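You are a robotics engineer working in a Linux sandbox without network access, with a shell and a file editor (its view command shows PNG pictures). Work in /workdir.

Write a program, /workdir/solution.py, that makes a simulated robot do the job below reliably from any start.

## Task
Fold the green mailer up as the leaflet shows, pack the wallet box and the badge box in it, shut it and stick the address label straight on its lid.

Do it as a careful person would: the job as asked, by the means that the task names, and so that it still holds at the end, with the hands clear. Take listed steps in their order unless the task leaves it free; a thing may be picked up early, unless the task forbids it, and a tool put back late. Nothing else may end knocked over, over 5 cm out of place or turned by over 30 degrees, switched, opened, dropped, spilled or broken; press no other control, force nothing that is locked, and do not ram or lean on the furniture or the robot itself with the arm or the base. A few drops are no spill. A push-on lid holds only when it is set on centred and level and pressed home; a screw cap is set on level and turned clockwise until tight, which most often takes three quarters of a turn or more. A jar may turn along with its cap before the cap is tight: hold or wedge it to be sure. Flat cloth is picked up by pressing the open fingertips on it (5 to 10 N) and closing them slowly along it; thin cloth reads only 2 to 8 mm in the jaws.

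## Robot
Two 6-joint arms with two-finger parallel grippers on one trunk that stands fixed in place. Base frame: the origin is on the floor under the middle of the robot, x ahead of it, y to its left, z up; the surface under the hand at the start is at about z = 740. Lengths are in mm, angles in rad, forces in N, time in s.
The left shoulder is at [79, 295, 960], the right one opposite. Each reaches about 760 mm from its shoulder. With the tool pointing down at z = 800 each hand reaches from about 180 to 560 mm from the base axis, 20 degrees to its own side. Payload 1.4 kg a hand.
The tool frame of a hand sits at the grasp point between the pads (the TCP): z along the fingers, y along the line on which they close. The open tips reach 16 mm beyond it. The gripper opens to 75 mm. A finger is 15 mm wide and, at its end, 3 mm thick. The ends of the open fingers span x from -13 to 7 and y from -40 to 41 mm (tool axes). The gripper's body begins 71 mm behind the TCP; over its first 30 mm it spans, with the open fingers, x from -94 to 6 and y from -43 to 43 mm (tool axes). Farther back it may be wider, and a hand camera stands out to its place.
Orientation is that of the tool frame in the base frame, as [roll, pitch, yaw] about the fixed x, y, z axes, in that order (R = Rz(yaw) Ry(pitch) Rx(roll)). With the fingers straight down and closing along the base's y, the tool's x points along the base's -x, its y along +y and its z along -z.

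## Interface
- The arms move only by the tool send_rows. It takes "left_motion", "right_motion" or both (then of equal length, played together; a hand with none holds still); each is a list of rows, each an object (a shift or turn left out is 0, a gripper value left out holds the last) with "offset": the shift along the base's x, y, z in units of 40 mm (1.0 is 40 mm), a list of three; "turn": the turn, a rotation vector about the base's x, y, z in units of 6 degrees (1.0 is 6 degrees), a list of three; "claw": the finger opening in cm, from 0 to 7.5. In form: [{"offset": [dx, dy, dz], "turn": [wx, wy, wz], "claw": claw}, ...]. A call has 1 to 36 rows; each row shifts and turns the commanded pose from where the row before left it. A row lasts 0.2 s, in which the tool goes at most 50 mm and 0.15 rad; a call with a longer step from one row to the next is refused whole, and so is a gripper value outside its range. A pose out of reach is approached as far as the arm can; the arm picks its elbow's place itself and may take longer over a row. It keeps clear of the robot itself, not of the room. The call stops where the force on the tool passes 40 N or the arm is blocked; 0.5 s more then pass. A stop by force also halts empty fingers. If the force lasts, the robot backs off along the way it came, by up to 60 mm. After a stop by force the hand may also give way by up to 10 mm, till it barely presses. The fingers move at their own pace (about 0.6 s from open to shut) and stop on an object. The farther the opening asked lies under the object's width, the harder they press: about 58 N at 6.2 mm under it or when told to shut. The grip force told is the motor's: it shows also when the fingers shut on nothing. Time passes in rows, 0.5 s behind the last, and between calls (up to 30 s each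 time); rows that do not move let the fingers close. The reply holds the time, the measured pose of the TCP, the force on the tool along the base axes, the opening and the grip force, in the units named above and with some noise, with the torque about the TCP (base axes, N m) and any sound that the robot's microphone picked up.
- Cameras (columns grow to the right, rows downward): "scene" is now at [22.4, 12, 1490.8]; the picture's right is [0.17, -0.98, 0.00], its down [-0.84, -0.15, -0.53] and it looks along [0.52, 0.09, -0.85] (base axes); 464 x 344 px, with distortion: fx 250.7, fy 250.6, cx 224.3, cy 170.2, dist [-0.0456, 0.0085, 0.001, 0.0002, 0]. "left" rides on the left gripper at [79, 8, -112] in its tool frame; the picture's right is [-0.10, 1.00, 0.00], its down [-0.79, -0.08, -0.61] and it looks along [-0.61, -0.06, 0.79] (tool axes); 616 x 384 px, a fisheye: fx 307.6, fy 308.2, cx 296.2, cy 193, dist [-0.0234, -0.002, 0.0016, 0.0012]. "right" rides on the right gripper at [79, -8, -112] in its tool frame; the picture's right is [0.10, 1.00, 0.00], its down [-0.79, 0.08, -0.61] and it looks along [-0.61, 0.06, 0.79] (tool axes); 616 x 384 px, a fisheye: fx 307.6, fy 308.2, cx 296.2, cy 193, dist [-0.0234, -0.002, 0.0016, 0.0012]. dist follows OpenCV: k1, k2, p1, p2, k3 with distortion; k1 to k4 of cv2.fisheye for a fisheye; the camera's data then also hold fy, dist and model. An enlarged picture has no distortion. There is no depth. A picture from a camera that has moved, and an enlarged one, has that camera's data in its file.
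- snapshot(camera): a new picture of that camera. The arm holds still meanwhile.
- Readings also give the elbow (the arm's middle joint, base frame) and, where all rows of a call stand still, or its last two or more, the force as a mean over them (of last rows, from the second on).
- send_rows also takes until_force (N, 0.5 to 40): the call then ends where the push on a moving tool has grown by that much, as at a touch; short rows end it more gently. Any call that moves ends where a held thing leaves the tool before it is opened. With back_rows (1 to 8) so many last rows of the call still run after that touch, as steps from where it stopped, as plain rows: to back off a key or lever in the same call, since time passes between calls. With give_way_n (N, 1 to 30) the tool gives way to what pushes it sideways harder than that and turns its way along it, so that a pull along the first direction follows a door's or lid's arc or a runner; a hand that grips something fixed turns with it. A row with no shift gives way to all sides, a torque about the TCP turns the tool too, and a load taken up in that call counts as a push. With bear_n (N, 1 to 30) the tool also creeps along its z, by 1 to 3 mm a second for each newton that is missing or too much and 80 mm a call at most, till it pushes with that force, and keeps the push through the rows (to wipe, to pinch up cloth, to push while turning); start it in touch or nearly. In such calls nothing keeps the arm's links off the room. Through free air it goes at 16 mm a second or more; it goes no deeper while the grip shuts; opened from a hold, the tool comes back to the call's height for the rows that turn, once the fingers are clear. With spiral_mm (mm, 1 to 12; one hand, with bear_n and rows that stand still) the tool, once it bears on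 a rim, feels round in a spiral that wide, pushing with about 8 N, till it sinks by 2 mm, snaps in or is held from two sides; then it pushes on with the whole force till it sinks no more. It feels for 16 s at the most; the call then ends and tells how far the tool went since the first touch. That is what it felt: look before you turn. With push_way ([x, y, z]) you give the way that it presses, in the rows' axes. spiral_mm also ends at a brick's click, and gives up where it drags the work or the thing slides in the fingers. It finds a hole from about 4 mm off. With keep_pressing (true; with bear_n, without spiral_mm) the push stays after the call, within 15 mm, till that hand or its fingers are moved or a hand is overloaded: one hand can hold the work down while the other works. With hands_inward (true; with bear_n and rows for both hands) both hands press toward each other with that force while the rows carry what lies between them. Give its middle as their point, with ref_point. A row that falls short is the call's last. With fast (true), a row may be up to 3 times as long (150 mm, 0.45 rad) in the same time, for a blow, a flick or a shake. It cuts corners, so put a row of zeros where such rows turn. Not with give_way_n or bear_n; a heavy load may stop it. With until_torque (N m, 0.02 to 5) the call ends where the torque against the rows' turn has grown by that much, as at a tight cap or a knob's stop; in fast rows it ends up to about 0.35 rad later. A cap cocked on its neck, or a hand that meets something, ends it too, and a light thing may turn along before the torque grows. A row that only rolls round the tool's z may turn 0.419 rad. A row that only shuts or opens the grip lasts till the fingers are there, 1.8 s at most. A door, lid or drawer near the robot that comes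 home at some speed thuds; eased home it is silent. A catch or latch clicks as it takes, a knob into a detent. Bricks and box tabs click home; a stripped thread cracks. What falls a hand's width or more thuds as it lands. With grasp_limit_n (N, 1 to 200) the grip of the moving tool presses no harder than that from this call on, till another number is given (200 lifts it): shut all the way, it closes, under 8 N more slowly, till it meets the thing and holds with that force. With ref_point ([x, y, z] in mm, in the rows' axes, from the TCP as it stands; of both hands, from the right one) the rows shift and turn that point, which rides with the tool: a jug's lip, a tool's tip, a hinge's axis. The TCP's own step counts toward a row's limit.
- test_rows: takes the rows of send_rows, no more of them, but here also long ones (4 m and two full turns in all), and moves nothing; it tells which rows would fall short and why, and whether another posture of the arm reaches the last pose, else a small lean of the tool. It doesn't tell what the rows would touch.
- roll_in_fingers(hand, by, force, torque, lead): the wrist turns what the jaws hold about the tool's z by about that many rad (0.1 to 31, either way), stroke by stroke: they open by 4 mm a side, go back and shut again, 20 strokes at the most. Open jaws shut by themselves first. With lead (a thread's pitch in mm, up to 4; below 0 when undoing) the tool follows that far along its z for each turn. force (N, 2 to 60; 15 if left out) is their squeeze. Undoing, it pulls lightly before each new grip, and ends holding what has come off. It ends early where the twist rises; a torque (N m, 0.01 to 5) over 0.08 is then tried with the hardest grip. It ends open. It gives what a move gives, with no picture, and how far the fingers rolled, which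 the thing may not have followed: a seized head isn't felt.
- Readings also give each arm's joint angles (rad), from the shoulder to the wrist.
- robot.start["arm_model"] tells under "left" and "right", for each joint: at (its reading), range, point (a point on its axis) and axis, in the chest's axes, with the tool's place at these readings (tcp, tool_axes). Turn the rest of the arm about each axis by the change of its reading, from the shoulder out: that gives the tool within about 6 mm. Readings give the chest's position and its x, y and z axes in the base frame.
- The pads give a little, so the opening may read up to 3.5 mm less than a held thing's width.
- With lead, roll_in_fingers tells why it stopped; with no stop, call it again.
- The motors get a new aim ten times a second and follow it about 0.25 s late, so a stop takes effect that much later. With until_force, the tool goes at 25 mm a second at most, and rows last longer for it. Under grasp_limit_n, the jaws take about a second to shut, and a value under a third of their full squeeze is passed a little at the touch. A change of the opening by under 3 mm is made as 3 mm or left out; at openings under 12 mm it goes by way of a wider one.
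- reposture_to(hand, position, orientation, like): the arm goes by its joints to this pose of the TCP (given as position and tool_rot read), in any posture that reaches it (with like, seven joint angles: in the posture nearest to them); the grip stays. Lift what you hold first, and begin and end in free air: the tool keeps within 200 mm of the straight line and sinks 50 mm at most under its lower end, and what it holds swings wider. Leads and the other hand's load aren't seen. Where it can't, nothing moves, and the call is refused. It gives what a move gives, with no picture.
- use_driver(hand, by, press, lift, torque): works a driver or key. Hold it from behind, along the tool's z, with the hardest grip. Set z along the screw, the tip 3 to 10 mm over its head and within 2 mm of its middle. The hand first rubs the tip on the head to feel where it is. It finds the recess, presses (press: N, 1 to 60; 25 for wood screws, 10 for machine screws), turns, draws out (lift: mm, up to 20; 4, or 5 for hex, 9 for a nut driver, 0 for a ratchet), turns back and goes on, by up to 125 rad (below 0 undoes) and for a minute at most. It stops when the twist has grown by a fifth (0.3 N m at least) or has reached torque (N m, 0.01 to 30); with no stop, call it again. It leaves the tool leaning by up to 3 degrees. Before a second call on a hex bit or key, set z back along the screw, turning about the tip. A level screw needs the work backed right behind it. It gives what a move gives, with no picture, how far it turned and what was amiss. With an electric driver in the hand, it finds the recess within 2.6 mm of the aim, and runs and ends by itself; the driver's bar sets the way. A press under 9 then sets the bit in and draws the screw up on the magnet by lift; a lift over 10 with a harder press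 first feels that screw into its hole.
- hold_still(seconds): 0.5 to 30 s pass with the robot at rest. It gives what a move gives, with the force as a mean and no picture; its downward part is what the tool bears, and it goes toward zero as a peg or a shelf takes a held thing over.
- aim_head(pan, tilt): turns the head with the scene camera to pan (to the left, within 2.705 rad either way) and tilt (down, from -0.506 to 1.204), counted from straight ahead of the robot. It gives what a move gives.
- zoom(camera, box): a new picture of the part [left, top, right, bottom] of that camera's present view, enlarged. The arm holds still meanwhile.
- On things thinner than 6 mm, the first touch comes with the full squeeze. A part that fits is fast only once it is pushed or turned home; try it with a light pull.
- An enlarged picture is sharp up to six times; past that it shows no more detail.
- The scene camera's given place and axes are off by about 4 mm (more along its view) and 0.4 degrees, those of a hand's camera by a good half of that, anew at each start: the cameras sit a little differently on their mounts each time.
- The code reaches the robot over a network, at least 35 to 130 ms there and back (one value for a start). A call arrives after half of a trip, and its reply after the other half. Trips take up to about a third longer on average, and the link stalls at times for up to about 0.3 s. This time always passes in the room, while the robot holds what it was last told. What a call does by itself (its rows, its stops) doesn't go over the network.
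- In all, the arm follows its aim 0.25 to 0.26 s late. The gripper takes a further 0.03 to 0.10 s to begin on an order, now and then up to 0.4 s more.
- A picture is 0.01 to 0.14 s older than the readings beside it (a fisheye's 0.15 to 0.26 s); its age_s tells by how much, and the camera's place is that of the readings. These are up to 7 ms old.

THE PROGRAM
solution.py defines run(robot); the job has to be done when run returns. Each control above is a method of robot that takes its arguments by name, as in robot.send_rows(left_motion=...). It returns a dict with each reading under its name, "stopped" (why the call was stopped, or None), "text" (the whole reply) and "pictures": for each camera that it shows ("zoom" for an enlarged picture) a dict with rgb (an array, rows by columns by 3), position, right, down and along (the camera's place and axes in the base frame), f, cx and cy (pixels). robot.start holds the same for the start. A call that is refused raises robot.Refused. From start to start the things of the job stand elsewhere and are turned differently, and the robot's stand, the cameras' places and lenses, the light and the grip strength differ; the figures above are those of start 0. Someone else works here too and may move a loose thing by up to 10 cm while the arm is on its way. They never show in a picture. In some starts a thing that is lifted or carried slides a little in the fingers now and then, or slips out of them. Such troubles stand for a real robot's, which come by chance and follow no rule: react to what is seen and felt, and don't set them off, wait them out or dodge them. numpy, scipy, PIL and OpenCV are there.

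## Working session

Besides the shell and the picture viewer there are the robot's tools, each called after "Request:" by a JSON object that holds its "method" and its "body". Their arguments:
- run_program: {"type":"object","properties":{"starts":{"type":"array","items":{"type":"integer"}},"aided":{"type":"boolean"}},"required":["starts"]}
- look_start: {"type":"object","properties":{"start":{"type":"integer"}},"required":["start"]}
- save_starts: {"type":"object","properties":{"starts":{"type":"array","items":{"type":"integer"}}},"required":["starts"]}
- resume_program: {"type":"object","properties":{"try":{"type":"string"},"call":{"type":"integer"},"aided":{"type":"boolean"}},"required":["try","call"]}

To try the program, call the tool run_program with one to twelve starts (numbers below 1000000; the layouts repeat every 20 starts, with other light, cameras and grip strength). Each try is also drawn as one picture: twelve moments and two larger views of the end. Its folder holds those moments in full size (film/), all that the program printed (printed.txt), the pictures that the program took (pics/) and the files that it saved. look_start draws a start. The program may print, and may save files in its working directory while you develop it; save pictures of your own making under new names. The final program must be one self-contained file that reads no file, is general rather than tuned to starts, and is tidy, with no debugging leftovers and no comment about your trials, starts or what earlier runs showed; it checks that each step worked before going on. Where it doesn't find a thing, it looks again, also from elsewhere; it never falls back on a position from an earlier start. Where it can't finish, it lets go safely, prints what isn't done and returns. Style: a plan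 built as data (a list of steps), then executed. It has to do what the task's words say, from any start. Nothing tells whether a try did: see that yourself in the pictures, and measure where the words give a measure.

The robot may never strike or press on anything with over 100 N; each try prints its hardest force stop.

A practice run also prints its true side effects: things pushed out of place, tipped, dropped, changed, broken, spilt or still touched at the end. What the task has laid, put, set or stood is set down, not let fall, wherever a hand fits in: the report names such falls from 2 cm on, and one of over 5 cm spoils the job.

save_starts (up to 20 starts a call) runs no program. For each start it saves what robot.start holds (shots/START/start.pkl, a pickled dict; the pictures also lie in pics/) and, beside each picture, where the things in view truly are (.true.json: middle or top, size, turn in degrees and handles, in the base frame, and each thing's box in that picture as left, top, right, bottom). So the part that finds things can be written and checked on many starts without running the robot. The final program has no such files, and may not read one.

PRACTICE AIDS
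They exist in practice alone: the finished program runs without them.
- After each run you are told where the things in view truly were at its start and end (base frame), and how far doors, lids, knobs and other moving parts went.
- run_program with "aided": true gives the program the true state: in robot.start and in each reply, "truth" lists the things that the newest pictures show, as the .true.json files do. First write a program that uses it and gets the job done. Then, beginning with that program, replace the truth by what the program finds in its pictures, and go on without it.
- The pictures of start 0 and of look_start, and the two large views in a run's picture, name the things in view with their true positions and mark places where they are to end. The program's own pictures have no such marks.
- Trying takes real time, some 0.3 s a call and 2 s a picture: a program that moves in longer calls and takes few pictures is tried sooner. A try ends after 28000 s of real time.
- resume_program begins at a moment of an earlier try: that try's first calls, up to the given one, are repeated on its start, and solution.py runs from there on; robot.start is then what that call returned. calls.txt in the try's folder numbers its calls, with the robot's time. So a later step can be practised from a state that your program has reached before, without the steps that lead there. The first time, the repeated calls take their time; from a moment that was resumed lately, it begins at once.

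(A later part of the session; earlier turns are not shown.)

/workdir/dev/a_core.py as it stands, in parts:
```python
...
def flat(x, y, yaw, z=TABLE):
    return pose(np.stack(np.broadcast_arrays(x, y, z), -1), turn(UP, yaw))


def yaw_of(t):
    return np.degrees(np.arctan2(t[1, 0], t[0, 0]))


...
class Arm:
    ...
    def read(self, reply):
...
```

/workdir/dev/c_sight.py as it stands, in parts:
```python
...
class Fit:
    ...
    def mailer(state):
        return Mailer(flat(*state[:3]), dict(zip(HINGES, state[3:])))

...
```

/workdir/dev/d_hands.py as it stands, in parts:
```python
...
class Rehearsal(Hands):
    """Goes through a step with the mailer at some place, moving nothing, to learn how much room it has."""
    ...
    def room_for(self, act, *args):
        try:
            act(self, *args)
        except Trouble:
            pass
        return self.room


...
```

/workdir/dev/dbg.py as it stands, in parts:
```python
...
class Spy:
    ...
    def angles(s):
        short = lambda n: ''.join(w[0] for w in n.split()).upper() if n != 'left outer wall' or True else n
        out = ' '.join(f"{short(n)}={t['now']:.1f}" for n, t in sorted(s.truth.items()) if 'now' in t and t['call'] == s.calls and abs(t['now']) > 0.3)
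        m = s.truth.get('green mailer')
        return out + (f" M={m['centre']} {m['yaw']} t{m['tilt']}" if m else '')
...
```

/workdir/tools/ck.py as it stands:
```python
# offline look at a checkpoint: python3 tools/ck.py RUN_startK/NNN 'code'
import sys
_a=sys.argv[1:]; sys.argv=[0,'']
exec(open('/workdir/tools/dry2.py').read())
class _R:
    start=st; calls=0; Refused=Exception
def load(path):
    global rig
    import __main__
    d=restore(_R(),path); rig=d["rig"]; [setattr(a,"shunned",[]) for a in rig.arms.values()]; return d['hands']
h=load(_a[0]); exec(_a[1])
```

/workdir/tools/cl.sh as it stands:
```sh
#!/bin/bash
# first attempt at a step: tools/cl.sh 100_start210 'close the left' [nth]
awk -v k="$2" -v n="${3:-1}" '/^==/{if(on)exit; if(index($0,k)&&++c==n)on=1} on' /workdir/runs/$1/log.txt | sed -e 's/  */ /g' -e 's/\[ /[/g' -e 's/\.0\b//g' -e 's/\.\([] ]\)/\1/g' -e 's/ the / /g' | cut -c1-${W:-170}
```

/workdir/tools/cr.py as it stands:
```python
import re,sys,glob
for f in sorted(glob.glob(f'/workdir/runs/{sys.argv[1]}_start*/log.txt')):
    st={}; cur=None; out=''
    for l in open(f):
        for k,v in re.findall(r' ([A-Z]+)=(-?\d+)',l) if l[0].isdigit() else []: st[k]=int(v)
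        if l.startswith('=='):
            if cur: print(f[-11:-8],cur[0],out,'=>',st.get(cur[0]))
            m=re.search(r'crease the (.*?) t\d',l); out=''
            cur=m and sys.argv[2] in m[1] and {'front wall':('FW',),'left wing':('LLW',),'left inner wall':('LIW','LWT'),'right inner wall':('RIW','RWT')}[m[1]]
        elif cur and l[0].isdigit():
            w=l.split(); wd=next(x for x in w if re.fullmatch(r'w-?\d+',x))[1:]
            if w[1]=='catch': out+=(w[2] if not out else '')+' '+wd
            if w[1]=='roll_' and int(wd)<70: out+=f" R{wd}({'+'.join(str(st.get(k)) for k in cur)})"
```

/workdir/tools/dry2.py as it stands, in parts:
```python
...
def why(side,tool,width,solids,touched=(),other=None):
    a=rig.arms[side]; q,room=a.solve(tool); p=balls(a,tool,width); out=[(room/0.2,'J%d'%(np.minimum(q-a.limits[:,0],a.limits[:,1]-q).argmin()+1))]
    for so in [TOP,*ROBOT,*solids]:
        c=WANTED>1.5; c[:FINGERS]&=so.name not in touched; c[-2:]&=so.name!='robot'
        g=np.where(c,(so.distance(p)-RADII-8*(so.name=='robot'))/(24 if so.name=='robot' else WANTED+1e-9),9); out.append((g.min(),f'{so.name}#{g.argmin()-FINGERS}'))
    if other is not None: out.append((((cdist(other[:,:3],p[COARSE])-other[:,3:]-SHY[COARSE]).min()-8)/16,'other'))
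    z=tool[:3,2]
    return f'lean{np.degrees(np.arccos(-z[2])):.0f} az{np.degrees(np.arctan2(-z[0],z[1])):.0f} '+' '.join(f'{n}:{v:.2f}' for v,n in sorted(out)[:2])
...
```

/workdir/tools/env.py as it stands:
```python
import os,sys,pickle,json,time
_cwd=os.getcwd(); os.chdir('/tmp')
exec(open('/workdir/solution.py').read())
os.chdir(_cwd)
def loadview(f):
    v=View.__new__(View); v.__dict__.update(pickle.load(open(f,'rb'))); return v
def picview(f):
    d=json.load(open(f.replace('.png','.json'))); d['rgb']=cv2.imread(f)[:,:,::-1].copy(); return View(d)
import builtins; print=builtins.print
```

```bash
cd /workdir; cat tools/cs.py | head -30; python3 tools/cs.py 110 | cut -c1-200; python3 tools/cr.py 110 inner | cut -c1-170 | head -40
```

```text
# close-side stats: python3 tools/cs.py 099 100
import sys,re,glob
for r in sys.argv[1:]:
  for f in sorted(glob.glob(f'/workdir/runs/{r}_start*/log.txt')):
    st={}; cur=None; rows=[]; seen=set()
    for l in open(f):
        if not l.startswith('SEEN'):
            for k,v in re.findall(r'\b([A-Z]+)=(-?\d+)',l): st[k]=int(v)
        if l.startswith('=='):
            m=re.search(r'close the (\w+)',l); cur=None
            if m and m[1] not in seen: seen.add(m[1]); S=m[1][0].upper(); cur=dict(s=S,go=[],click=None,pre=st.get(S+'IW'),n=l.split()[1]); rows.append(cur)
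        if cur is None: continue
        if 'click' in l and cur['click'] is None: cur['click']=len(cur['go'])
        m=re.match(r'(\d+) go (\w) (\S+) m(\S+) f(\S+) w(\d+)',l)
        if m: cur['go'].append(f"{m[3]:>11} m{m[4]:<7} w{m[6]} O{st.get(S+'OW')} T{st.get(S+'WT')} I{st.get(S+'IW')}")
    for c in rows: print(f.split('_start')[1][:3],c['s'],c['n'],'I0=%s'%c['pre'],'|',' | '.join(c['go'][:2]),'| click',c['click'])
400 L 328 I0=13 |  -71,-13,52 m3,3,4   w56 O92 T53 I31 |  -75,-14,27 m2,4,6   w42 O88 T87 I40 | click 2
400 R 386 I0=17 |   67,-16,49 m0,6,7   w56 O87 T60 I35 |   76,-14,28 m-3,4,5  w42 O88 T98 I29 | click 2
401 L 317 I0=16 |  -69,-15,53 m1,5,3   w56 O87 T51 I41 |  -75,-15,27 m2,5,5   w40 O90 T97 I31 | click 2
401 R 358 I0=16 |  | click None
403 L 371 I0=12 |  -71,-10,54 m3,0,2   w56 O92 T56 I29 |  -74,-13,31 m1,3,1   w40 O89 T92 I36 | click 4
403 R 438 I0=23 |    67,-3,54 m0,3,2   w56 O88 T32 I57 |    77,-6,24 m-4,6,9  w43 O88 T98 I41 | click 2
404 L 346 I0=14 |  -71,-11,54 m3,1,2   w56 O89 T57 I31 |  -76,-13,28 m3,3,5   w42 O88 T95 I38 | click 2
404 R 392 I0=19 |   68,-15,51 m-1,5,5  w56 O87 T54 I40 |   74,-16,23 m-1,6,10 w47 O88 T98 I33 | click 2
405 L 338 I0=19 |  -71,-13,52 m3,3,4   w56 O86 T54 I41 |  -74,-13,27 m1,3,5   w41 O90 T99 I30 | click 2
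405 R 397 I0=29 |   70,-15,49 m-3,5,7  w56 O87 T10 I91 |   75,-16,30 m-2,6,3  w40 O84 T10 I120 | click None
407 L 377 I0=15 |  -69,-14,54 m1,4,2   w56 O89 T56 I33 |  -74,-17,31 m1,7,2   w41 O88 T97 I31 | click 3
407 R 433 I0=14 |     71,0,54 m-3,0,2  w56 O90 T53 I28 |    78,-2,27 m-5,2,6  w41 O88 T98 I29 | click 3
408 L 276 I0=14 |  -68,-13,53 m1,3,3   w56 O90 T55 I33 |  -75,-14,27 m2,4,6   w43 O88 T97 I33 | click 3
408 R 351 I0=34 |   81,-10,37 m-14,10,19 w57 O53 T3 I43 |   88,-13,22 m-16,13,10 w44 O36 T-3 I48 | click None
409 L 373 I0=16 |   -73,-9,56 m5,-1,0  w56 O93 T46 I33 |  -74,-16,28 m1,6,5   w40 O89 T89 I37 | click 3
409 R 429 I0=17 |   68,-17,48 m0,7,8   w56 O84 T67 I36 |   75,-14,35 m-2,4,-2 w40 O89 T98 I27 | click 2
412 L 310 I0=17 |  -71,-13,56 m3,3,0   w56 O90 T52 I33 |  -75,-16,30 m2,6,3   w40 O89 T98 I30 | click 3
412 R 363 I0=26 |    66,-1,51 m1,1,5   w56 O89 T20 I74 |    75,-3,28 m-3,3,5  w39 O86 T84 I48 | click 2
415 L 327 I0=23 |  -67,-13,53 m-1,3,3  w56 O87 T30 I68 |  -73,-11,26 m0,1,7   w46 O88 T97 I53 | click 2
415 R 385 I0=33 |   82,-15,39 m-15,5,17 w56 O52 T3 I39 |   88,-12,28 m-15,2,5 w43 O38 T0 I42 | click None
417 L 294 I0=17 |  -72,-10,53 m4,0,3   w56 O89 T55 I35 |  -75,-11,28 m2,1,5   w43 O90 T94 I33 | click 2
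417 R 344 I0=26 |    70,-1,50 m-2,1,6  w56 O87 T19 I78 |    77,-2,29 m-5,2,4  w41 O86 T76 I62 | click 2
419 L 324 I0=17 |  -73,-12,57 m6,2,-1  w55 O93 T48 I33 |  -77,-14,29 m4,4,4   w43 O89 T98 I29 | click 2
419 R 396 I0=18 |   68,-16,46 m0,6,10  w56 O86 T64 I38 |   75,-18,30 m-3,8,3  w41 O90 T98 I28 | click 2
400 LIW l 62 62 R59(14+7) 56 57 R53(34+0) => 12
400 RIW r 44 56 55 R45(1+0) 59 59 R56(35+2) => 17
401 LIW l 63 62 R62(12+11) 45 62 62 R53(34+0) 59 63 R53(42+0) 53 70 R44(10+-4) => 15
401 RIW r 44 57 57 R56(21+0) 54 52 R52(35+-1) => 16
401 RIW r 58 53 R52(39+0) 63 57 R51(50+0) => 26
403 LIW l 63 62 R62(11+11) 44 60 60 R58(29+4) => 12
403 RIW r 45 64 63 R59(15+8) 44 50 49 R49(33+-1) 62 61 R59(37+9) 67 65 R53(45+0) => 23
404 LIW l 44 63 63 R62(12+11) 60 60 R55(32+0) => 14
404 RIW r 44 56 55 R55(22+0) 57 55 R54(40+0) => 19
405 LIW l 60 56 R55(21+0) 62 59 R53(39+0) => 19
405 RIW r 44 57 56 R55(22+0) 65 65 R55(40+1) 54 53 R50(54+0) 61 61 R48(61+0) => 29
407 LIW l 63 63 R62(11+11) 60 60 R54(34+0) => 15
407 RIW r 46 63 63 R62(12+11) 60 56 R52(32+0) => 14
408 LIW l 45 63 60 R59(18+6) 64 59 R54(33+0) => 14
408 RIW r 46 58 54 R50(22+0) 66 65 R55(39+2) 57 57 R47(58+0) 50 60 R43(68+0) => 34
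409 LIW l 45 59 59 R58(15+7) 56 55 R53(35+0) => 16
409 RIW r 44 63 63 R59(15+9) 57 55 R52(36+0) => 17
412 LIW l 66 60 R54(22+0) 60 60 R56(36+1) => 17
412 RIW r 44 45 57 57 R56(22+2) 62 61 R54(39+1) 54 60 R51(50+0) => 26
415 LIW l 62 62 R59(15+7) 62 62 R54(34+0) 54 54 R52(45+0) => 23
415 RIW r 45 45 62 61 R57(20+5) 63 61 R54(41+0) 58 57 R47(60+0) 54 63 R45(65+0) => 33
417 LIW l 66 66 R61(13+10) 58 58 R54(37+0) => 17
417 RIW r 44 57 59 R57(17+4) 66 66 R58(36+3) 54 55 R52(51+0) => 26
419 LIW l 63 63 R57(20+3) 55 55 R54(36+0) => 17
419 RIW r 45 45 44 46 44 46 45 => 0
419 RIW r 44 62 62 R59(17+6) 57 55 R52(38+0) => 18
```

```bash
cd /workdir; python3 tools/cr.py 110 front | cut -c1-150; python3 tools/cr.py 110 wing | cut -c1-150; for s in 408 415; do for n in 1 2; do W=130 tools/cl.sh 110_start$s 'close the right' $n | grep -v -E "follo|settl|pull"; done; done
```

```text
400 FW l 47 48 59 58 R57(23) 58 57 R53(57) => 30
401 FW l 46 64 64 R59(23) 59 59 R54(53) => 28
403 FW l 46 68 67 R66(22) 61 65 R55(51) => 27
404 FW l 47 47 63 63 R45(5) 57 67 R56(44) 62 70 R49(66) 70 64 R47(51) => 32
405 FW l 48 66 66 R45(2) 60 59 R55(46) => 23
407 FW l 47 54 62 R61(22) 63 63 R56(56) => 30
408 FW l 48 46 63 60 R60(23) 60 57 R46(10) 61 58 R52(60) => 34
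409 FW r 47 50 60 R58(22) 64 62 R55(54) => 29
412 FW r 47 50 59 58 R57(22) 70 68 R57(54) 53 64 R48(75) 65 64 R46(80) => 41
415 FW r 47 55 65 R58(20) 63 62 R56(49) => 25
417 FW l 47 67 66 R65(22) 63 63 R54(53) => 28
419 FW l 47 66 66 R62(21) 63 63 R56(52) => 27
400 LLW l 39 52 52 R51(23) R69(7) 54 51 R45(51) R69(27) => 27
401 LLW l 38 56 56 R50(23) R68(7) 54 54 R46(49) R69(25) => 25
403 LLW l 37 51 50 R50(23) R68(7) 57 52 R46(52) R68(28) => 28
404 LLW l 37 53 49 R48(23) R68(7) 62 62 R47(51) R69(26) 51 40 => 26
405 LLW l 37 37 55 51 R48(25) R68(8) 64 58 R44(54) R69(30) 48 53 R38(84) R69(43) 38 46 38 => 43
407 LLW l 38 50 48 R48(23) R69(7) 60 60 R46(50) R69(25) 46 42 R38(76) R68(38) 40 38 60 60 R38(86) R69(46) => 46
408 LLW l 37 56 52 R48(23) R68(7) 57 57 R46(51) R68(27) => 27
409 LLW l 39 56 56 R53(22) R69(6) 57 57 R47(48) R69(25) => 25
412 LLW l 38 51 49 R48(23) R68(7) 58 55 R46(50) R68(25) => 25
415 LLW l 38 52 49 R48(23) R68(7) 52 52 R44(51) R68(27) => 27
417 LLW l 39 54 54 R49(24) R68(6) 56 56 R46(48) R68(23) => 23
419 LLW l 37 50 48 R48(23) R68(7) 55 52 R46(52) R69(27) => 27
== 351 close right side t0 cpu159
 need close right side 0.63
353 bear l -64,-7,62 m2,0,4 f2,1,-17 w0 LBE=89 LFE=89 LIW=84 LLW=8 LOW=89 LWT=94
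 need push right ears in 0.5
355 tuck_ r 52,1,26 m5,-1,-3 f-2,0,-1 w49 LOW=90 RBE=148 RFE=143
357 tuck_ r 97,-2,50 m0,2,3 f1,0,2 w40 M=[397,4,741]-90 RBE=89 RFE=85 RLW=-1
360 go r 81,-10,37 m-14,10,19 f1,-2,4 w57 LBE=90 LFE=90 LIW=85 M=[402,6,741]-87 RFE=86 RIW=43 ROW=53 RWT=3
361 go r 88,-13,22 m-16,13,10 f-15,7,-27 w44 M=[402,7,741]-87 RIW=48 ROW=36 RWT=-3
 ! 365 ['stopped in row 5 (right hand): held thing left tool; commanded pose is now measured one']
366 move l -67,-7,55 m5,0,11 f3,0,-15 w0 BW=88 FW=91 LBE=89 LFE=89 LOW=89 M=[420,57,742]-94 RFE=85 RIW=-4 ROW=35 RWT=0
366 move r 80,-19,13 m-7,19,20 f-5,2,-18 w41 
366 go r 80,-19,13 m-7,19,20 f-5,2,-18 w41 
370 go r 78,-24,12 m-6,24,21 f-3,2,-17 w39 FW=90 LOW=90 M=[425,59,742]-90 RIW=-2 ROW=28 RWT=20
374 go r 78,-24,12 m-5,24,21 f-3,2,-17 w39 M=[426,59,742]-90 RIW=-3 ROW=24 RWT=28
375 go r 109,-4,81 m1,4,3 f2,-1,2 w58 ROW=31
377 clear l -97,-11,83 m0,5,6 f-1,0,2 w0 LLW=8 LOW=89 M=[425,60,741]-90 RFE=85
SEEN RFE=107? RBE=89? ROW=30? RWT=18? RIW=12(-4) [430 59] -90 [425, 60, 741] -90 fit 17,8
== 381 close right side t0 cpu174
 DRAG to [410 10] -90
383 tow l -32,-26,77 m3,1,3 f0,-1,2 w36 LIW=86 LWT=93 M=[407,9,741]-89
SEEN RFE=87 RWT=18(29) RIW=14(-4) [412 9] -89 [407, 9, 741] -89 fit 5
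 need close right side 0.72
387 bear l -65,-8,62 m3,1,3 f3,1,-17 w0 LIW=85 LOW=90
 need push right ears in 0.45
389 tuck_ r 51,1,27 m6,-1,-4 f-2,1,-1 w49 M=[407,9,742]-89 RBE=150 RFE=144 ROW=32 RWT=28
391 tuck_ r 96,0,51 m0,0,1 f1,0,1 w42 M=[407,9,741]-89 RBE=90 RFE=86 RIW=-3
394 go r 73,-7,46 m-5,7,10 f0,0,1 w58 LBE=90 RFE=89 RIW=33 ROW=84 RWT=66
395 go r 76,-7,27 m-3,7,5 f-5,3,-20 w40 LBE=89 RBE=89 RIW=30 ROW=88 RWT=98
 ! 398 ['heard: click']
399 go r 75,-13,22 m-2,13,11 f-3,2,-19 w46 M=[408,8,741]-89 RIW=83 ROW=89 RWT=95
400 go r 111,1,83 m-1,-1,1 f1,-1,1 w58 LOW=89 M=[408,8,742]-89 RIW=84 RLW=-1
402 clear l -96,-10,93 m0,2,1 f-1,0,1 w0 BW=89 FW=89 M=[407,8,742]-89
SEEN ROW=89? RWT=89(95) RIW=89? [412 9] -89 [407, 8, 742] -89 fit 7,7
== 385 close right side t0 cpu172
 DRAG to [395 110] -80
387 tow l -191,-43,82 m2,-1,-2 f0,0,0 w36 LBE=89 LFE=89 LIW=85 LLW=0 LOW=89 LWT=94 M=[401,107,741]-80 RFE=74
SEEN [395 107] -80 [401, 107, 741] -80 fit 5
 need close right side 0.32
391 bear l -65,-7,64 m3,0,2 f3,2,-17 w0 LBE=90 LFE=90 LOW=90
 need push right ears in 0.55
393 tuck_ r 51,0,27 m6,0,-4 f-2,1,-1 w49 RBE=145 RFE=145
395 tuck_ r 96,-1,48 m1,1,4 f1,0,2 w40 RBE=87 RFE=86 RLW=-0
398 go r 82,-15,39 m-15,5,17 f0,-1,2 w56 M=[405,109,741]-78 RIW=39 ROW=52 RWT=3
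399 go r 88,-12,28 m-15,2,5 f-12,5,-21 w43 M=[406,109,741]-77 RFE=87 RIW=42 ROW=38 RWT=-0
 ! 403 ['stopped in row 5 (right hand): held thing left tool; commanded pose is now measured one']
404 move l -66,-6,58 m4,-1,7 f3,1,-16 w0 FW=90 LBE=89 LFE=89 M=[422,154,741]-87 RFE=86 RIW=-1 ROW=39
404 move r 79,-29,14 m-6,19,19 f-4,3,-15 w39 
404 go r 79,-29,14 m-6,19,19 f-4,3,-15 w39 
408 go r 73,-35,14 m0,25,19 f-3,3,-14 w39 BW=88 LIW=84 LOW=89 LWT=95 M=[425,154,741]-86 RIW=2 ROW=37 RWT=5
412 go r 74,-36,14 m-1,26,19 f-4,3,-14 w39 M=[429,156,742]-83
413 go r 109,-15,80 m1,5,5 f2,-1,1 w58 
415 clear l -99,-5,85 m3,1,7 f-1,0,2 w0 LLW=0 M=[428,158,742]-84 RFE=86 TF=-0
416 trave l -369,-71,211 m3,2,9 f0,-2,12 w0 
SEEN RFE=89? RBE=88? ROW=35? RIW=15? [422 158] -84 [428, 158, 742] -84 fit 6,6
== 419 close right side t0 cpu200
 DRAG to [395 110] -80
421 tow l -35,-44,78 m3,1,2 f0,0,1 w36 LIW=85 LWT=94 M=[405,110,741]-79 RFE=86
SEEN [399 110] -79 [405, 110, 741] -79 fit 5
 need close right side 0.31
425 bear l -65,-6,64 m3,-1,2 f4,2,-17 w0 LOW=90
 need push right ears in 0.45
427 tuck_ r 46,2,27 m11,-2,-5 f-1,0,-1 w49 M=[405,110,742]-79 RBE=152 RFE=145 ROW=37 RWT=5
429 tuck_ r 95,-3,49 m2,3,4 f1,0,2 w42 M=[405,110,741]-79 RBE=91 RFE=87 RIW=2
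432 go r 69,-13,50 m-1,3,6 f1,-1,0 w56 RFE=89 RIW=36 ROW=90 RWT=56
433 go r 73,-15,26 m0,5,6 f-1,0,-15 w43 RBE=89 RIW=29 ROW=88 RWT=98
437 go r 74,-16,29 m-2,6,4 f-3,2,-16 w40 LWT=93 RIW=53 ROW=85 RWT=77
 ! 440 ['heard: click']
441 go r 75,-18,28 m-2,8,4 f-4,2,-16 w40 LOW=89 M=[406,109,741]-79 RIW=84 ROW=89 RWT=95
442 go r 110,-13,81 m0,3,3 f1,0,0 w58 M=[406,109,742]-79 RLW=-1
444 clear l -94,-8,98 m-2,2,-2 f-1,0,0 w0 BW=89 FW=89 L=-0 TF=-0
SEEN ROW=89? RWT=89? RIW=89? [400 109] -79 [406, 109, 742] -79 fit 7,7
```

```bash
cd /workdir; cat tools/dry2.py | sed -n '1,200p' | grep -n "def " ; sed -n '/^def chart/,/^def [a-z]*(/p' tools/dry2.py; cat tools/why.py | head -40
```

```text
7:def H(x,y,yaw=-90,ang={},things={}):
11:def why(side,tool,width,solids,touched=(),other=None):
21:def rate(h,side,paths,widths,shapes=None,touched=(),other=None):
29:def nd(h,s,w):
36:def closed_(s): return dict.fromkeys(side_walls(s)+['front wall','back wall',f'{s} front ear',f'{s} back ear'],89)
41:def state(what):
47:def room(what,x,y,yaw,things={},extra={},label=None):
50:def chart(what,xs=(300,335,370,405,440),ys=(-30,15,60),yaws=(-105,-90,-75),**k):
75:def feeder(n):
def chart(what,xs=(300,335,370,405,440),ys=(-30,15,60),yaws=(-105,-90,-75),**k):
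    t=time.time(); print(what)
    for y in ys: print(f' y{y:4d} ',' | '.join(' '.join(f'{max(-9,min(9,int(10*room(what,x,y,yaw,**k)))):2d}' for x in xs) for yaw in yaws))
    print(f'   {(time.time()-t)/len(xs)/len(ys)/len(yaws):.1f}s each')
LAY=[l.split() for l in """433 -249 -88 420 78 -69 583 266 429 450
452 -255 -61 314 115 -77 412 325 558 371
243 -499 -51 255 -146 -81 357 123 496 209
512 -269 -122 290 157 -114 346 336 511 352
368 -330 -119 284 62 -70 232 290 345 283
329 -351 -79 334 62 -57 323 293 627 306
499 -291 -106 367 -3 -54 578 182 296 269
529 -138 -94 311 195 -82 584 301 470 484
551 -137 -67 450 162 -56 477 414 601 297
446 -307 -52 286 32 -118 440 195 556 253
536 -343 -79 395 98 -80 462 361 577 192
551 -385 -122 314 54 -83 418 272 516 305
628 -310 -73 448 3 -117 444 290 615 301
316 -344 -80 303 -37 -111 372 220 234 401
511 -311 -75 406 57 -88 450 349 563 351
389 -404 -69 342 -30 -109 243 250 469 300
406 -373 -111 437 49 -114 462 264 647 156
489 -280 -124 338 -30 -52 487 214 380 363
407 -346 -126 297 59 -92 376 331 503 321
399 -271 -119 259 60 -118 283 255 442 365""".split('\n')]
LAY=np.array(LAY,float)
def feeder(n):
VERB[0]=True
def rate2(h,side,paths,widths,shapes=None,touched=(),other=None):
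    sc=_rate(h,side,paths,widths,shapes,touched,other); b=sc.argmax()
    w=[why(side,paths[b,i],w,h.solids(shapes and shapes[i]),touched,other) for i,w in enumerate(np.broadcast_to(widths,paths.shape[1]))]
    k=np.argsort([float(re.search(r':(-?[\d.]+)',x)[1]) for x in w])[:3]
    print('  rate',side,round(sc[b],2),[(int(i),w[i]) for i in k]); return sc
Hands.rate=rate2
```

View /workdir/runs/110_start401/film/11_1378s.png

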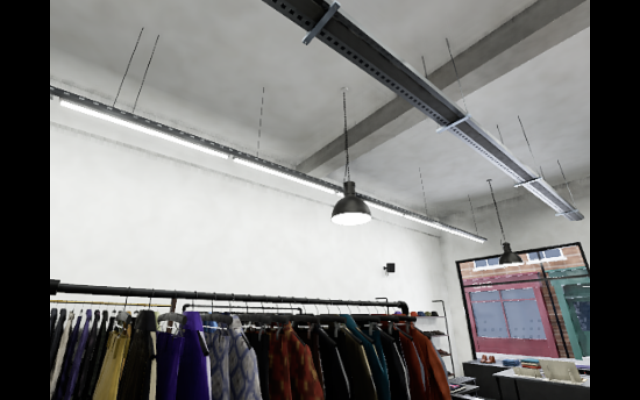

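```bash
cd /workdir; cat > /tmp/t2.py <<'E'
P=builtins.print
P({k:(v.frame[:2,3].round(),round(yaw_of(v.frame))) for k,v in h.things.items()},h.near,{k:round(v) for k,v in h.mailer.angles.items()})
VERB[0]=False
for y in (40,70,100,130,160):
    P(y,' | '.join(' '.join(f"{max(-9,min(9,int(10*Rehearsal(h,flat(x,y,yaw)).room_for(close_side,'right')))):2d}" for x in (350,380,410,440)) for yaw in (-100,-90,-80,-70,-60)),flush=True)
E
time python3 tools/ck.py 110_start401/358 "$(cat /tmp/t2.py)" 2>&1 | tail -12
```

```text
{'leaflet': (array([688., -18.]), -87), 'feeder': (array([ 487., -232.]), -61), 'label': (array([ 452., -252.]), -61), 'wallet box': (array([411., 387.]), 124), 'badge box': (array([500., 463.]), 97)} 192.0 {'base': 0, 'front wall': 89, 'back wall': 89, 'lid': -1, 'flap': 0, 'left front ear': 89, 'left back ear': 89, 'left outer wall': 89, 'left wall top': 89, 'left inner wall': 89, 'left wing': -7, 'right front ear': 65, 'right back ear': 74, 'right outer wall': -3, 'right wall top': 0, 'right inner wall': 21, 'right wing': -4}
40 -3 -3 -3 -3 | -3 -3 -3 -9 | -3 -9 -9 -3 | -8 -9 -9 -9 | -9 -9 -9 -9
70 -3 -4 -3 -3 | -3 -2 -3 -6 | -7 -9 -9 -9 | -5 -9 -4 -8 | -9 -9 -7 -6
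100 -3 -5 -3 -3 | -3 -3 -4 -9 | -6 -9 -8 -9 | -6 -9 -5 -9 | -9 -9 -9 -9
130 -3 -7 -6 -4 | -3 -3 -3 -3 | -9 -3 -9 -9 | -8 -9 -9 -9 | -5 -5 -9 -9
160 -9 -8 -6 -4 | -5 -3 -3 -3 |  0 -3 -9 -9 | -3 -6 -6 -5 | -2  0 -1 -4
real	0m30.410s
user	0m30.544s
sys	0m0.056s
```

```bash
cd /workdir; sed -n '7,49p' tools/dry2.py; cat > /tmp/t2.py <<'E'
P=builtins.print
VERB[0]=False
for y in (160,180,200,230):
    P(y,' | '.join(' '.join(f"{max(-9,min(9,int(10*Rehearsal(h,flat(x,y,yaw)).room_for(close_side,'right')))):2d}" for x in (320,350,380,410)) for yaw in (-90,-80,-70,-60,-50,-40)),flush=True)
exec(open('/workdir/tools/why.py').read())
for s in ((380,70,-100),(350,40,-110),(380,160,-60),(350,160,-80)):
    P(s); Rehearsal(h,flat(*s)).room_for(close_side,'right')
E
time python3 tools/ck.py 110_start401/358 "$(cat /tmp/t2.py)" 2>&1 | cut -c1-260 | tail -60
```

```text
def H(x,y,yaw=-90,ang={},things={}):
    h=Hands(rig,Mailer(flat(x,y,yaw),ang)); h.latched={n for s in SIDES if ang.get(s+' outer wall',0)>80 for n in squared(s)}; h.near=190; h.left=600; h.things=dict(things)
    for s,a in rig.arms.items(): a.aim=h.home(s); a.width=0; a.wanted=np.zeros(3)
    return h
def why(side,tool,width,solids,touched=(),other=None):
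    a=rig.arms[side]; q,room=a.solve(tool); p=balls(a,tool,width); out=[(room/0.2,'J%d'%(np.minimum(q-a.limits[:,0],a.limits[:,1]-q).argmin()+1))]
    for so in [TOP,*ROBOT,*solids]:
        c=WANTED>1.5; c[:FINGERS]&=so.name not in touched; c[-2:]&=so.name!='robot'
        g=np.where(c,(so.distance(p)-RADII-8*(so.name=='robot'))/(24 if so.name=='robot' else WANTED+1e-9),9); out.append((g.min(),f'{so.name}#{g.argmin()-FINGERS}'))
    if other is not None: out.append((((cdist(other[:,:3],p[COARSE])-other[:,3:]-SHY[COARSE]).min()-8)/16,'other'))
    z=tool[:3,2]
    return f'lean{np.degrees(np.arccos(-z[2])):.0f} az{np.degrees(np.arctan2(-z[0],z[1])):.0f} '+' '.join(f'{n}:{v:.2f}' for v,n in sorted(out)[:2])
RATE=[False]; VERB=[False]
_rate=Hands.rate
def rate(h,side,paths,widths,shapes=None,touched=(),other=None):
    sc=_rate(h,side,paths,widths,shapes,touched,other)
    if RATE[0]:
        b=sc.argmax(); print('  rate',side,b,round(sc[b],2))
        for i,w in enumerate(np.broadcast_to(widths,paths.shape[1])): print('    ',why(side,paths[b,i],w,h.solids(shapes and shapes[i]),touched,other))
    return sc
Hands.rate=rate
_nd=Hands.need
def nd(h,s,w):
    if VERB[0]: print('   need',w,round(float(s),2))
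    _nd(h,s,w)
Hands.need=nd
import builtins; print=builtins.print
STEPS={s.what:s for g in make_plan() for s in g}
EARS=[f"{s} {e} ear" for s in SIDES for e in ('front','back')]
def closed_(s): return dict.fromkeys(side_walls(s)+['front wall','back wall',f'{s} front ear',f'{s} back ear'],89)
AFTER={'crease the front wall':{'front wall':23},'crease the left wing':{'left wing':21},'stand the back wall up':{'back wall':77,'left wing':10},
 'stand the front wall up':{'front wall':82,'left front ear':10},**{f'fold the {e} in':{e:77} for e in EARS},
 **{f'crease the {s} inner wall':{f'{s} inner wall':16} for s in SIDES},**{f'close the {s} side':closed_(s) for s in SIDES},
 'fold the flap':{'flap':70},'fold the left wing':{'left wing':87},'fold the right wing':{'right wing':87},'bend the lid down':{'lid':52},'tuck the flap in':{'lid':73,'flap':100},'press the lid home':{'lid':90,'flap':89}}
def state(what):
    ang={}; floor=CARD
    for w in STEPS:
        if w==what: break
        ang|=AFTER.get(w,{}); floor+=18*w.startswith('pack')
    return ang,(WALL if ang.get('lid',0)>80 else floor)
def room(what,x,y,yaw,things={},extra={},label=None):
    ang,fl=state(what); h=H(x,y,yaw,ang|extra,things); h.floor=fl; h.label=label
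    return Rehearsal(h,h.mailer.place).room_for(*STEPS[what].act)
160 -4 -5 -3 -3 | -2  0 -3 -9 |  3 -3 -6 -6 |  3 -2  0 -1 |  0  0  0 -4 |  0  0 -4 -9
180 -8 -8 -4 -3 | -2  0  0 -3 |  1  1  1 -2 |  4  4  1  3 |  0  0 -9 -3 | -1  0 -5 -9
200 -9 -9 -4 -3 | -3 -2 -1 -1 |  1  1  1  0 |  3  2  2  1 |  0  4 -9 -3 | -9  0 -6 -6
230 -9 -8 -5 -4 | -9 -4 -3 -3 |  0  0 -1 -1 |  1  1  0  0 |  0 -9  0 -3 | -9  0 -7 -8
(380, 70, -100)
  rate right -0.47 [(29, 'lean10 az-100 flap#16:-2.41 lid#-28:-1.11'), (28, 'lean10 az-100 flap#16:-2.30 lid#-28:-1.12'), (27, 'lean10 az-100 flap#16:-2.04 lid#-28:-1.14')]
  rate left 1.5 [(1, 'lean45 az170 left wing#0:1.88 other:3.36'), (0, 'lean45 az170 left wing#0:2.02 other:3.48')]
  rate left 1.5 [(1, 'lean45 az170 left wing#0:1.88 other:3.04'), (0, 'lean45 az170 left wing#0:2.02 other:3.16')]
  rate left 1.5 [(1, 'lean45 az170 left wing#0:1.88 J6:3.50'), (0, 'lean45 az170 left wing#0:2.02 J6:3.50')]
  rate left 1.5 [(1, 'lean45 az170 left wing#0:1.88 other:2.76'), (0, 'lean45 az170 left wing#0:2.02 other:2.89')]
  rate left 1.5 [(1, 'lean45 az170 left wing#0:1.88 other:2.53'), (0, 'lean45 az170 left wing#0:2.02 other:2.59')]
  rate left 1.5 [(1, 'lean45 az170 left wing#0:1.88 other:2.37'), (0, 'lean45 az170 left wing#0:2.02 other:2.44')]
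  rate left 1.5 [(1, 'lean45 az170 left wing#0:1.88 other:2.26'), (0, 'lean45 az170 left wing#0:2.02 other:2.34')]
  rate left 1.5 [(1, 'lean45 az170 left wing#0:1.88 other:2.29'), (0, 'lean45 az170 left wing#0:2.02 other:2.37')]
   need close the right side -0.47
(350, 40, -110)
  rate right -0.37 [(25, 'lean14 az25 right wing#9:-2.17 lid#-27:-1.23'), (29, 'lean10 az70 right wing#9:-1.98 lid#9:-1.55'), (28, 'lean10 az70 right wing#9:-1.93 lid#9:-1.68')]
  rate left 1.5 [(1, 'lean45 az160 left wing#0:1.88 front wall#-30:3.72'), (0, 'lean45 az160 left wing#0:2.02 J4:3.51')]
  rate left 1.5 [(1, 'lean45 az160 left wing#0:1.88 front wall#-30:3.72'), (0, 'lean45 az160 left wing#0:2.02 J4:3.51')]
  rate left 1.5 [(1, 'lean45 az160 left wing#0:1.88 front wall#-30:3.72'), (0, 'lean45 az160 left wing#0:2.02 J4:3.51')]
  rate left 1.5 [(1, 'lean45 az160 left wing#0:1.88 front wall#-30:3.72'), (0, 'lean45 az160 left wing#0:2.02 J4:3.51')]
  rate left 1.5 [(1, 'lean45 az160 left wing#0:1.88 front wall#-30:3.72'), (0, 'lean45 az160 left wing#0:2.02 J4:3.51')]
  rate left 1.5 [(1, 'lean45 az160 left wing#0:1.88 front wall#-30:3.72'), (0, 'lean45 az160 left wing#0:2.02 J4:3.51')]
  rate left 1.5 [(1, 'lean45 az160 left wing#0:1.88 front wall#-30:3.72'), (0, 'lean45 az160 left wing#0:2.02 J4:3.51')]
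  rate left 1.5 [(1, 'lean45 az160 left wing#0:1.88 front wall#-30:3.72'), (0, 'lean45 az160 left wing#0:2.02 J4:3.51')]
   need close the right side -0.37
(380, 160, -60)
  rate right -0.04 [(1, 'lean53 az5 feeder#9:-0.04 leaflet#16:1.07'), (0, 'lean53 az5 feeder#0:-0.02 leaflet#16:0.63'), (29, 'lean20 az-60 lid#8:0.12 flap#16:0.20')]
  rate left 0.51 [(0, 'lean45 az-150 J6:0.51 left wing#0:2.02'), (1, 'lean45 az-150 J6:0.51 left wing#0:1.88')]
  rate left 0.51 [(0, 'lean45 az-150 J6:0.51 left wing#0:2.02'), (1, 'lean45 az-150 J6:0.51 left wing#0:1.88')]
  rate left 0.51 [(0, 'lean45 az-150 J6:0.51 left wing#0:2.02'), (1, 'lean45 az-150 J6:0.51 left wing#0:1.88')]
  rate left 0.51 [(0, 'lean45 az-150 J6:0.51 left wing#0:2.02'), (1, 'lean45 az-150 J6:0.51 left wing#0:1.88')]
  rate left 0.51 [(0, 'lean45 az-150 J6:0.51 left wing#0:2.02'), (1, 'lean45 az-150 J6:0.51 left wing#0:1.88')]
  rate left 0.51 [(0, 'lean45 az-150 J6:0.51 left wing#0:2.02'), (1, 'lean45 az-150 J6:0.51 left wing#0:1.88')]
  rate left 0.51 [(0, 'lean45 az-150 J6:0.51 left wing#0:2.02'), (1, 'lean45 az-150 J6:0.51 left wing#0:1.88')]
  rate left 0.51 [(0, 'lean45 az-150 J6:0.51 left wing#0:2.02'), (1, 'lean45 az-150 J6:0.51 left wing#0:1.88')]
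   need close the right side -0.04
(350, 160, -80)
  rate right 0.15 [(0, 'lean61 az-38 feeder#6:0.36 table#0:1.97'), (29, 'lean40 az-80 right wall top#1:1.03 right inner wall#1:1.15'), (2, 'lean61 az-38 table#0:1.22 J4:2.09')]
  rate left 1.5 [(1, 'lean45 az-170 left wing#0:1.88 J3:2.88'), (0, 'lean45 az-170 left wing#0:2.02 J6:2.95')]
  rate left 1.5 [(1, 'lean45 az-170 left wing#0:1.88 J3:2.88'), (0, 'lean45 az-170 left wing#0:2.02 J6:2.95')]
  rate left 1.5 [(1, 'lean45 az-170 left wing#0:1.88 other:2.82'), (0, 'lean45 az-170 left wing#0:2.02 other:2.86')]
  rate left 1.5 [(1, 'lean45 az-170 left wing#0:1.88 other:2.82'), (0, 'lean45 az-170 left wing#0:2.02 other:2.84')]
  rate left 1.5 [(1, 'lean45 az-170 left wing#0:1.88 other:2.83'), (0, 'lean45 az-170 left wing#0:2.02 other:2.85')]
  rate left 1.5 [(1, 'lean45 az-170 left wing#0:1.88 other:2.85'), (0, 'lean45 az-170 left wing#0:2.02 other:2.87')]
  rate left 1.5 [(1, 'lean45 az-170 left wing#0:1.88 J3:2.88'), (0, 'lean45 az-170 left wing#0:2.02 J6:2.95')]
  rate left 1.5 [(1, 'lean45 az-170 left wing#0:1.88 J3:2.88'), (0, 'lean45 az-170 left wing#0:2.02 J6:2.95')]
   need close the right side -0.01
real	0m33.758s
user	0m33.871s
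sys	0m0.074s
```

```bash
cd /workdir; for s in 400 404 415; do echo "### $s"; grep -B7 -A3 -m1 "force on the tool passed" runs/110_start$s/log.txt | sed -e 's/  */ /g' | cut -c1-140; done; for s in 403 407 417 419; do echo "### $s"; W=130 tools/cl.sh 110_start$s 'lay the label' | grep -v -E "follo|settl|pull|need"; done
```

```text
### 400
106 lift_ l -106,175,51 m4,-1,1 f0,-1,1 w69 
SEEN LW=28 [432. 81.] -69 [425.0, 78.0, 742.0] -69.0 fit 2,2
== 108 stand the back wall up t0 cpu28
 DRAG to [335. 80.] -80
 need slide the mailer 1.12
 need slide the mailer 1.5
110 bear l -115,-29,1 m0,4,2 f0,0,-7 w0 FW=30
 ! 112 ['stopped in row 6 (right hand): the force on the tool passed its limit at 40 N (the readings are from after the stop); the commanded
112 bear r 112,-26,5 m0,0,0 f0,0,0 w0 
PRINT Trying to stand the back wall up: a move was stopped in row 6 (right hand): the force on the tool passed its limit at 40 N (the readin
113 clear l -113,-29,45 m-3,-1,2 f0,0,2 w22 M=[425,78,741]-69
### 404
114 roll_ l 28,-84,13 m2,-1,2 f0,0,1 w75 FW=32 M=[330,104,742]-58
115 set_d l 27,-88,13 m3,-2,2 f0,0,1 w75 
116 settl l 28,-91,15 m2,1,0 f0,0,1 w75 
117 settl l 31,-91,15 m-1,1,0 f0,0,1 w75 
118 set_d l 32,-87,4 m-2,-3,3 f1,1,-18 w74 FW=29
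119 catch l 32,-87,0 m-2,3,2 f1,1,-17 w70 M=[328,103,742]-58
120 catch l 32,-89,0 m-2,5,1 f1,2,-19 w64 M=[325,101,742]-59
 ! 121 ['stopped in row 13 (left hand): the force on the tool passed its limit at 40 N (the readings are from after the stop); the commanded
121 roll_ l 31,-79,12 m0,0,0 f0,0,0 w47 BW=0 FW=51 M=[324,102,742]-59 t1
PRINT Trying to crease the front wall: a move was stopped in row 13 (left hand): the force on the tool passed its limit at 40 N (the reading
122 clear l 33,-63,49 m-1,-3,6 f-1,1,3 w69 FW=32 M=[326,103,742]-59 t0
### 415
155 follo l -125,83,5 m1,-7,-2 f1,3,-8 w0 
155 follo r 98,40,1 m2,-14,2 f0,-1,-3 w0 
156 follo l -125,83,5 m1,-7,-2 f1,2,-7 w0 
156 follo r 97,39,0 m3,-13,3 f0,-2,-3 w0 
SEEN BW=76? [416. 16.] -97 [424.0, 15.0, 742.0] -96.0 fit 3
 need swing the front wall up 0.65
163 bear r 167,-4,-2 m-2,4,5 f-1,1,-22 w66 BW=76 FW=25 L=0 M=[424,15,742]-96 TF=-0
 ! 165 ['stopped in row 8 (left hand): the force on the tool passed its limit at 40 N (the readings are from after the stop); the commanded 
165 swing l -113,-92,17 m0,0,0 f0,0,0 w36 M=[424,16,742]-96
PRINT Trying to stand the front wall up: a move was stopped in row 8 (left hand): the force on the tool passed its limit at 40 N (the readin
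166 clear l -137,-114,49 m0,2,1 f-1,-1,1 w58 
### 403
== 637 lay label on lid t2202 cpu286
641 take_ r 309,24,78 m3,1,-3 f0,0,0 w1 
642 take_ r 310,46,151 m-1,-4,-6 f0,0,0 w0 
644 aim_l r 25,-32,107 m-1,4,3 f-1,0,0 w0 LWT=93
649 aim_l r 21,-30,109 m1,-2,0 f-1,0,-1 w0 
655 lay_l r 23,-31,69 m0,0,-3 f0,1,-1 w0 M=[375,34,741]-75
655 lay_l l 11,15,89 m1,2,1 f1,0,-2 w30 
656 bear l 14,13,68 m-2,4,-2 f2,0,-9 w30 LLW=90 M=[376,33,741]-75
657 lay_l r 48,-48,97 m0,3,-1 f1,0,0 w9 LIW=86
SEEN [365 33] -75 [376, 33, 741] -75 fit 29
 IN address label [14.3 -0.7 61 ] 4 3 [799, 804]
### 407
== 608 lay label on lid t2127 cpu306
611 take_ r 151,123,76 m-1,0,-1 f0,0,0 w0 LBE=89 RBE=89
612 take_ r 134,133,141 m1,1,4 f0,0,0 w0 LWT=93
614 aim_l r 24,-29,108 m0,0,1 f0,0,0 w0 LFE=89 LLW=89
618 aim_l r 26,-27,110 m-1,-1,0 f0,0,0 w0 
624 lay_l r 24,-29,67 m1,2,-1 f0,0,0 w0 
624 lay_l l 13,18,94 m-1,-1,-3 f1,0,-1 w30 
625 bear l 13,16,68 m-1,1,-2 f2,0,-9 w30 
626 lay_l r 51,-42,93 m-1,2,3 f1,0,0 w9 M=[376,2,741]-90
SEEN [379 -0] -89 [376, 2, 741] -90 fit 36,38
 IN address label [10 -1 60] 4 3 [798, 803]
### 417
== 514 lay label on lid t1742 cpu214
518 take_ r 313,15,78 m4,-1,-3 f1,-1,0 w2 
519 take_ r 309,34,141 m5,-2,4 f0,-1,0 w0 
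521 aim_l r 21,-29,109 m3,0,1 f0,0,0 w0 LWT=93
526 aim_l r 22,-28,110 m-3,-3,-1 f0,0,0 w0 
531 aim_l r 20,-27,109 m-1,0,1 f0,0,0 w0 
534 lay_l r 18,-28,69 m0,-2,-3 f0,0,0 w0 M=[364,30,741]-75
534 lay_l l 16,15,92 m-4,2,-2 f1,0,-1 w30 
535 bear l 20,19,70 m-8,-2,-5 f0,-1,-8 w30 
536 lay_l r 43,-43,95 m-1,0,1 f2,-1,1 w9 LLW=89
SEEN [367 28] -75 [364, 30, 741] -75 fit 28
 IN address label [11.9 2 61 ] 6 3 [799, 802]
### 419
== 573 lay label on lid t2110 cpu330
576 take_ r 217,-32,81 m8,7,-6 f0,1,-2 w0 RBE=89 ROW=89
577 take_ r 214,-10,145 m-1,0,0 f0,0,0 w0 
579 aim_l r 23,-29,118 m2,1,1 f0,0,0 w0 LWT=93
583 aim_l r 26,-38,118 m-1,-1,1 f2,-1,1 w0 
588 aim_l r 27,-39,117 m-1,0,2 f1,0,1 w0 
594 lay_l r 23,-38,66 m3,2,0 f0,0,0 w0 L=90 M=[359,-42,741]-82 TF=89
594 lay_l l 15,18,92 m-3,-1,-2 f0,0,0 w30 
595 bear l 16,19,67 m-4,-2,-2 f2,0,-8 w30 LLW=88
596 lay_l r 52,-41,94 m2,-1,2 f3,-1,2 w8 TF=88
SEEN [354 -44] -82 [359, -42, 741] -82 fit 31,30
 IN address label [10.5 2.6 61 ] 0 2 [800, 802]
```

```bash
cd /workdir; sed -n '/^class Mark/,$p' dev/a_core.py
```

```text
class Mark(NamedTuple):
    """A tool pose to go to, with the opening and the push wanted there and the least rows to take."""
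    tool: np.ndarray
    claw: float = None
    force: tuple = (0, 0, 0)
    rows: int = 1
    gradual: bool = False


class Rig:
    """Moves the arms along true poses and takes pictures."""

    def __init__(self, robot):
        self.robot = robot
        self.arms = {side: Arm(robot.start, side) for side in SIDES}
        self.heard = ""
        self.head_error, self.pan = np.eye(4), None

    def note(self, reply):
        for arm in self.arms.values():
            if arm.side + "_position" in reply:
                arm.read(reply)
        self.heard += "".join(line for line in reply["text"].lower().splitlines() if "click" in line)
        return reply

    def orders_for(self, paths, step):
        """For each row of some paths: each arm's command and opening with what it aims at, and the mark headed for."""
        orders, heading_for = {side: [] for side in paths}, []
        for index, marks in enumerate(zip(*paths.values())):
            legs = [(self.arms[side], mark) for side, mark in zip(paths, marks)]
            shifts = [gap(arm.aim @ pose(TIP), mark.tool @ pose(TIP)) for arm, mark in legs]
            count = max(max(np.linalg.norm(d[:3]) / step, np.linalg.norm(d[3:]) / min(0.11, step / 150), mark.rows)
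                        for d, (_, mark) in zip(shifts, legs))
            shares = np.linspace(0, 1, int(np.ceil(count)) + 1)[1:]
            heading_for += [index] * len(shares)
            for d, (arm, mark) in zip(shifts, legs):
                tip, force, claw = arm.aim @ pose(TIP), arm.wanted, arm.claw
                for share in shares:
                    command = arm.order(nudged(tip, d * share) @ pose(-TIP), force + (mark.force - force) * share)
                    if mark.claw is not None:
                        arm.claw = claw + (mark.claw - claw) * (share if mark.gradual else 1)
                    orders[arm.side].append((command, None if mark.claw is None else arm.claw,
                                             arm.aim, arm.aim_q, arm.wanted))
        return orders, heading_for

    def move(self, paths, step=30.0, slips=0, **options):
        """Take each named hand through its marks, at most step mm a row; the hands reach their marks together.

        A call ends where something slides out of the jaws; so many slips are part of the move, which then goes on.
        It also goes on after rows that fall short by little."""
        paths = {side: [mark if isinstance(mark, Mark) else Mark(mark) for mark in path]
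                 for side, path in paths.items()}
        for side, path in paths.items():
            if self.arms[side].solve(np.array([mark.tool for mark in path]))[1].min() < -0.25:
                raise Trouble(f"the {side} hand can't reach that far")
        (orders, heading_for), sent = self.orders_for(paths, step), 0
        while sent < len(heading_for):
            motions = {}
            for arm in (self.arms[side] for side in paths):
                arm.trail = [arm.command]
                motions[arm.side + "_motion"] = [arm.row(*order[:2]) for order in orders[arm.side][sent:sent + 36]]
            reply = self.note(self.robot.send_rows(**motions, **options))
            if reply["stopped"]:
                holds = {side: Mark(arm.aim, force=arm.wanted, rows=4) for side, arm in self.arms.items()}
                for arm in self.arms.values():
                    arm.command, arm.adrift = arm.reading, True
                    arm.read(reply)
                    arm.restart()
                slip = re.search(r"row (\d+).*left the tool", reply["stopped"])
                if not (slip and slips):
                    self.give_up(paths, reply["stopped"])
                rest = {side: path[heading_for[sent + int(slip[1]) - 1]:] for side, path in paths.items()}
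                waiting = {side: [hold] * len(next(iter(rest.values()))) for side, hold in holds.items()}
                return self.move(waiting | rest, step, slips - 1, **options)
            short = re.search(r"(left|right) hand out of reach.*?row (\d+).*short by ([\d.]+) mm and ([\d.]+) rad",
                              reply["text"])
            sent += int(short[2]) if short else 36
            if short:
                lack = np.array([float(short[3]), np.degrees(float(short[4]))])
                for side in paths:
                    self.arms[side].fall_short(int(short[2]), lack * (side == short[1]))
                    self.arms[side].read(reply)
                if lack @ (1, 2) > 22 + 2 * np.linalg.norm(self.arms[short[1]].wanted):
                    for arm in (self.arms[side] for side in paths):
                        arm.aim, arm.aim_q, arm.wanted = orders[arm.side][sent - 1][2:]
                    self.give_up(paths, "cut short, with the " + short[0])

    def give_up(self, sides, why):
        """End a move that can't go on, and mark the postures so that another try takes others."""
        for side in sides:
            self.arms[side].shunned.append(self.arms[side].q)
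        raise Trouble("a move was " + why)

    def follow(self, paths, step=9.0, every_way=False, most=4, **options):
        """Push through marks against a load, up to most N harder or softer than they say as a hand trails or leads."""
        more = {side: np.zeros(3) for side in paths}
        for marks in zip(*paths.values()):
            ways = [np.asarray(mark.force) / (np.linalg.norm(mark.force) + 1e-9) for mark in marks]
            heeded = [np.eye(3) if every_way else np.outer(way, way) for way in ways]
            for _ in range(most):
                self.move({side: [mark._replace(force=mark.force + heed @ more[side])]
                           for side, mark, heed in zip(paths, marks, heeded)}, step, **options)
                trails = [heed @ self.arms[side].miss() for side, heed in zip(paths, heeded)]
                for side, heed, trail in zip(paths, heeded, trails):
                    more[side] = heed @ more[side] + 0.13 * trail
                    more[side] /= max(1, np.linalg.norm(more[side]) / most)
                if max(np.linalg.norm(trail) if every_way else trail @ way for trail, way in zip(trails, ways)) < 4:
                    break

    def anchor(self, side):
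        """In free air: a stop leaves the commanded pose unknown, so name one."""
        arm = self.arms[side]
        try:
            reply = self.robot.reposture_to(
                hand=side, position=arm.reading[:3, 3].tolist(), like=arm.posture,
                orientation=Rotation.from_matrix(arm.reading[:3, :3]).as_euler("xyz").tolist())
        except self.robot.Refused:
            return
        arm.command, arm.adrift = arm.reading, False
        self.note(reply)
        arm.restart()

    def wait(self, seconds):
        self.note(self.robot.hold_still(seconds=seconds))

    def settle(self, side, within=1.2, tries=3):
        """In free air: bring the fingertips closer to their aim."""
        arm = self.arms[side]
        for _ in range(tries):
            if np.linalg.norm(arm.miss()) < within:
                break
            short = arm.aim_q - arm.true_joints(arm.q, arm.slack, arm.errors)
            turn_back = (np.abs(short) > np.radians(0.12)) & (short * arm.way <= 0)
            arm.way[turn_back] = np.sign(short[turn_back]) * 0.8
            arm.load = np.where(turn_back, 0, arm.load + short * (short * arm.way > 0))
            self.move({side: [arm.aim]})

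    def aim_head(self, pan):
        if pan != self.pan:
            self.note(self.robot.aim_head(pan=pan, tilt=1.05))
            self.pan = pan

    def look(self, camera):
        view = View(self.note(self.robot.snapshot(camera=camera))["pictures"][camera])
        view.camera, view.told = camera, view.pose
        if camera == "scene":
            view.pose, self.scene = view.pose @ self.head_error, view
        else:
            view.pose = self.arms[camera].tool() @ self.arms[camera].lens()
        return view

    def zoom(self, view, points, margin=6):
        """An enlarged picture of the part of a view that holds the points."""
        at, size = view.project(points), np.array(view.rgb.shape[1::-1], float)
        low, high = at.min(0) - margin, at.max(0) + margin
        half = size * np.clip(((high - low) / size).max(), 1 / 6, 1) / 2
        middle = np.clip((low + high) / 2, half, size - half)
        reply = self.robot.zoom(camera=view.camera, box=np.r_[middle - half, middle + half].tolist())
        close = View(reply["pictures"]["zoom"])
        close.pose = view.pose @ inv(view.told) @ close.pose
        return close
```

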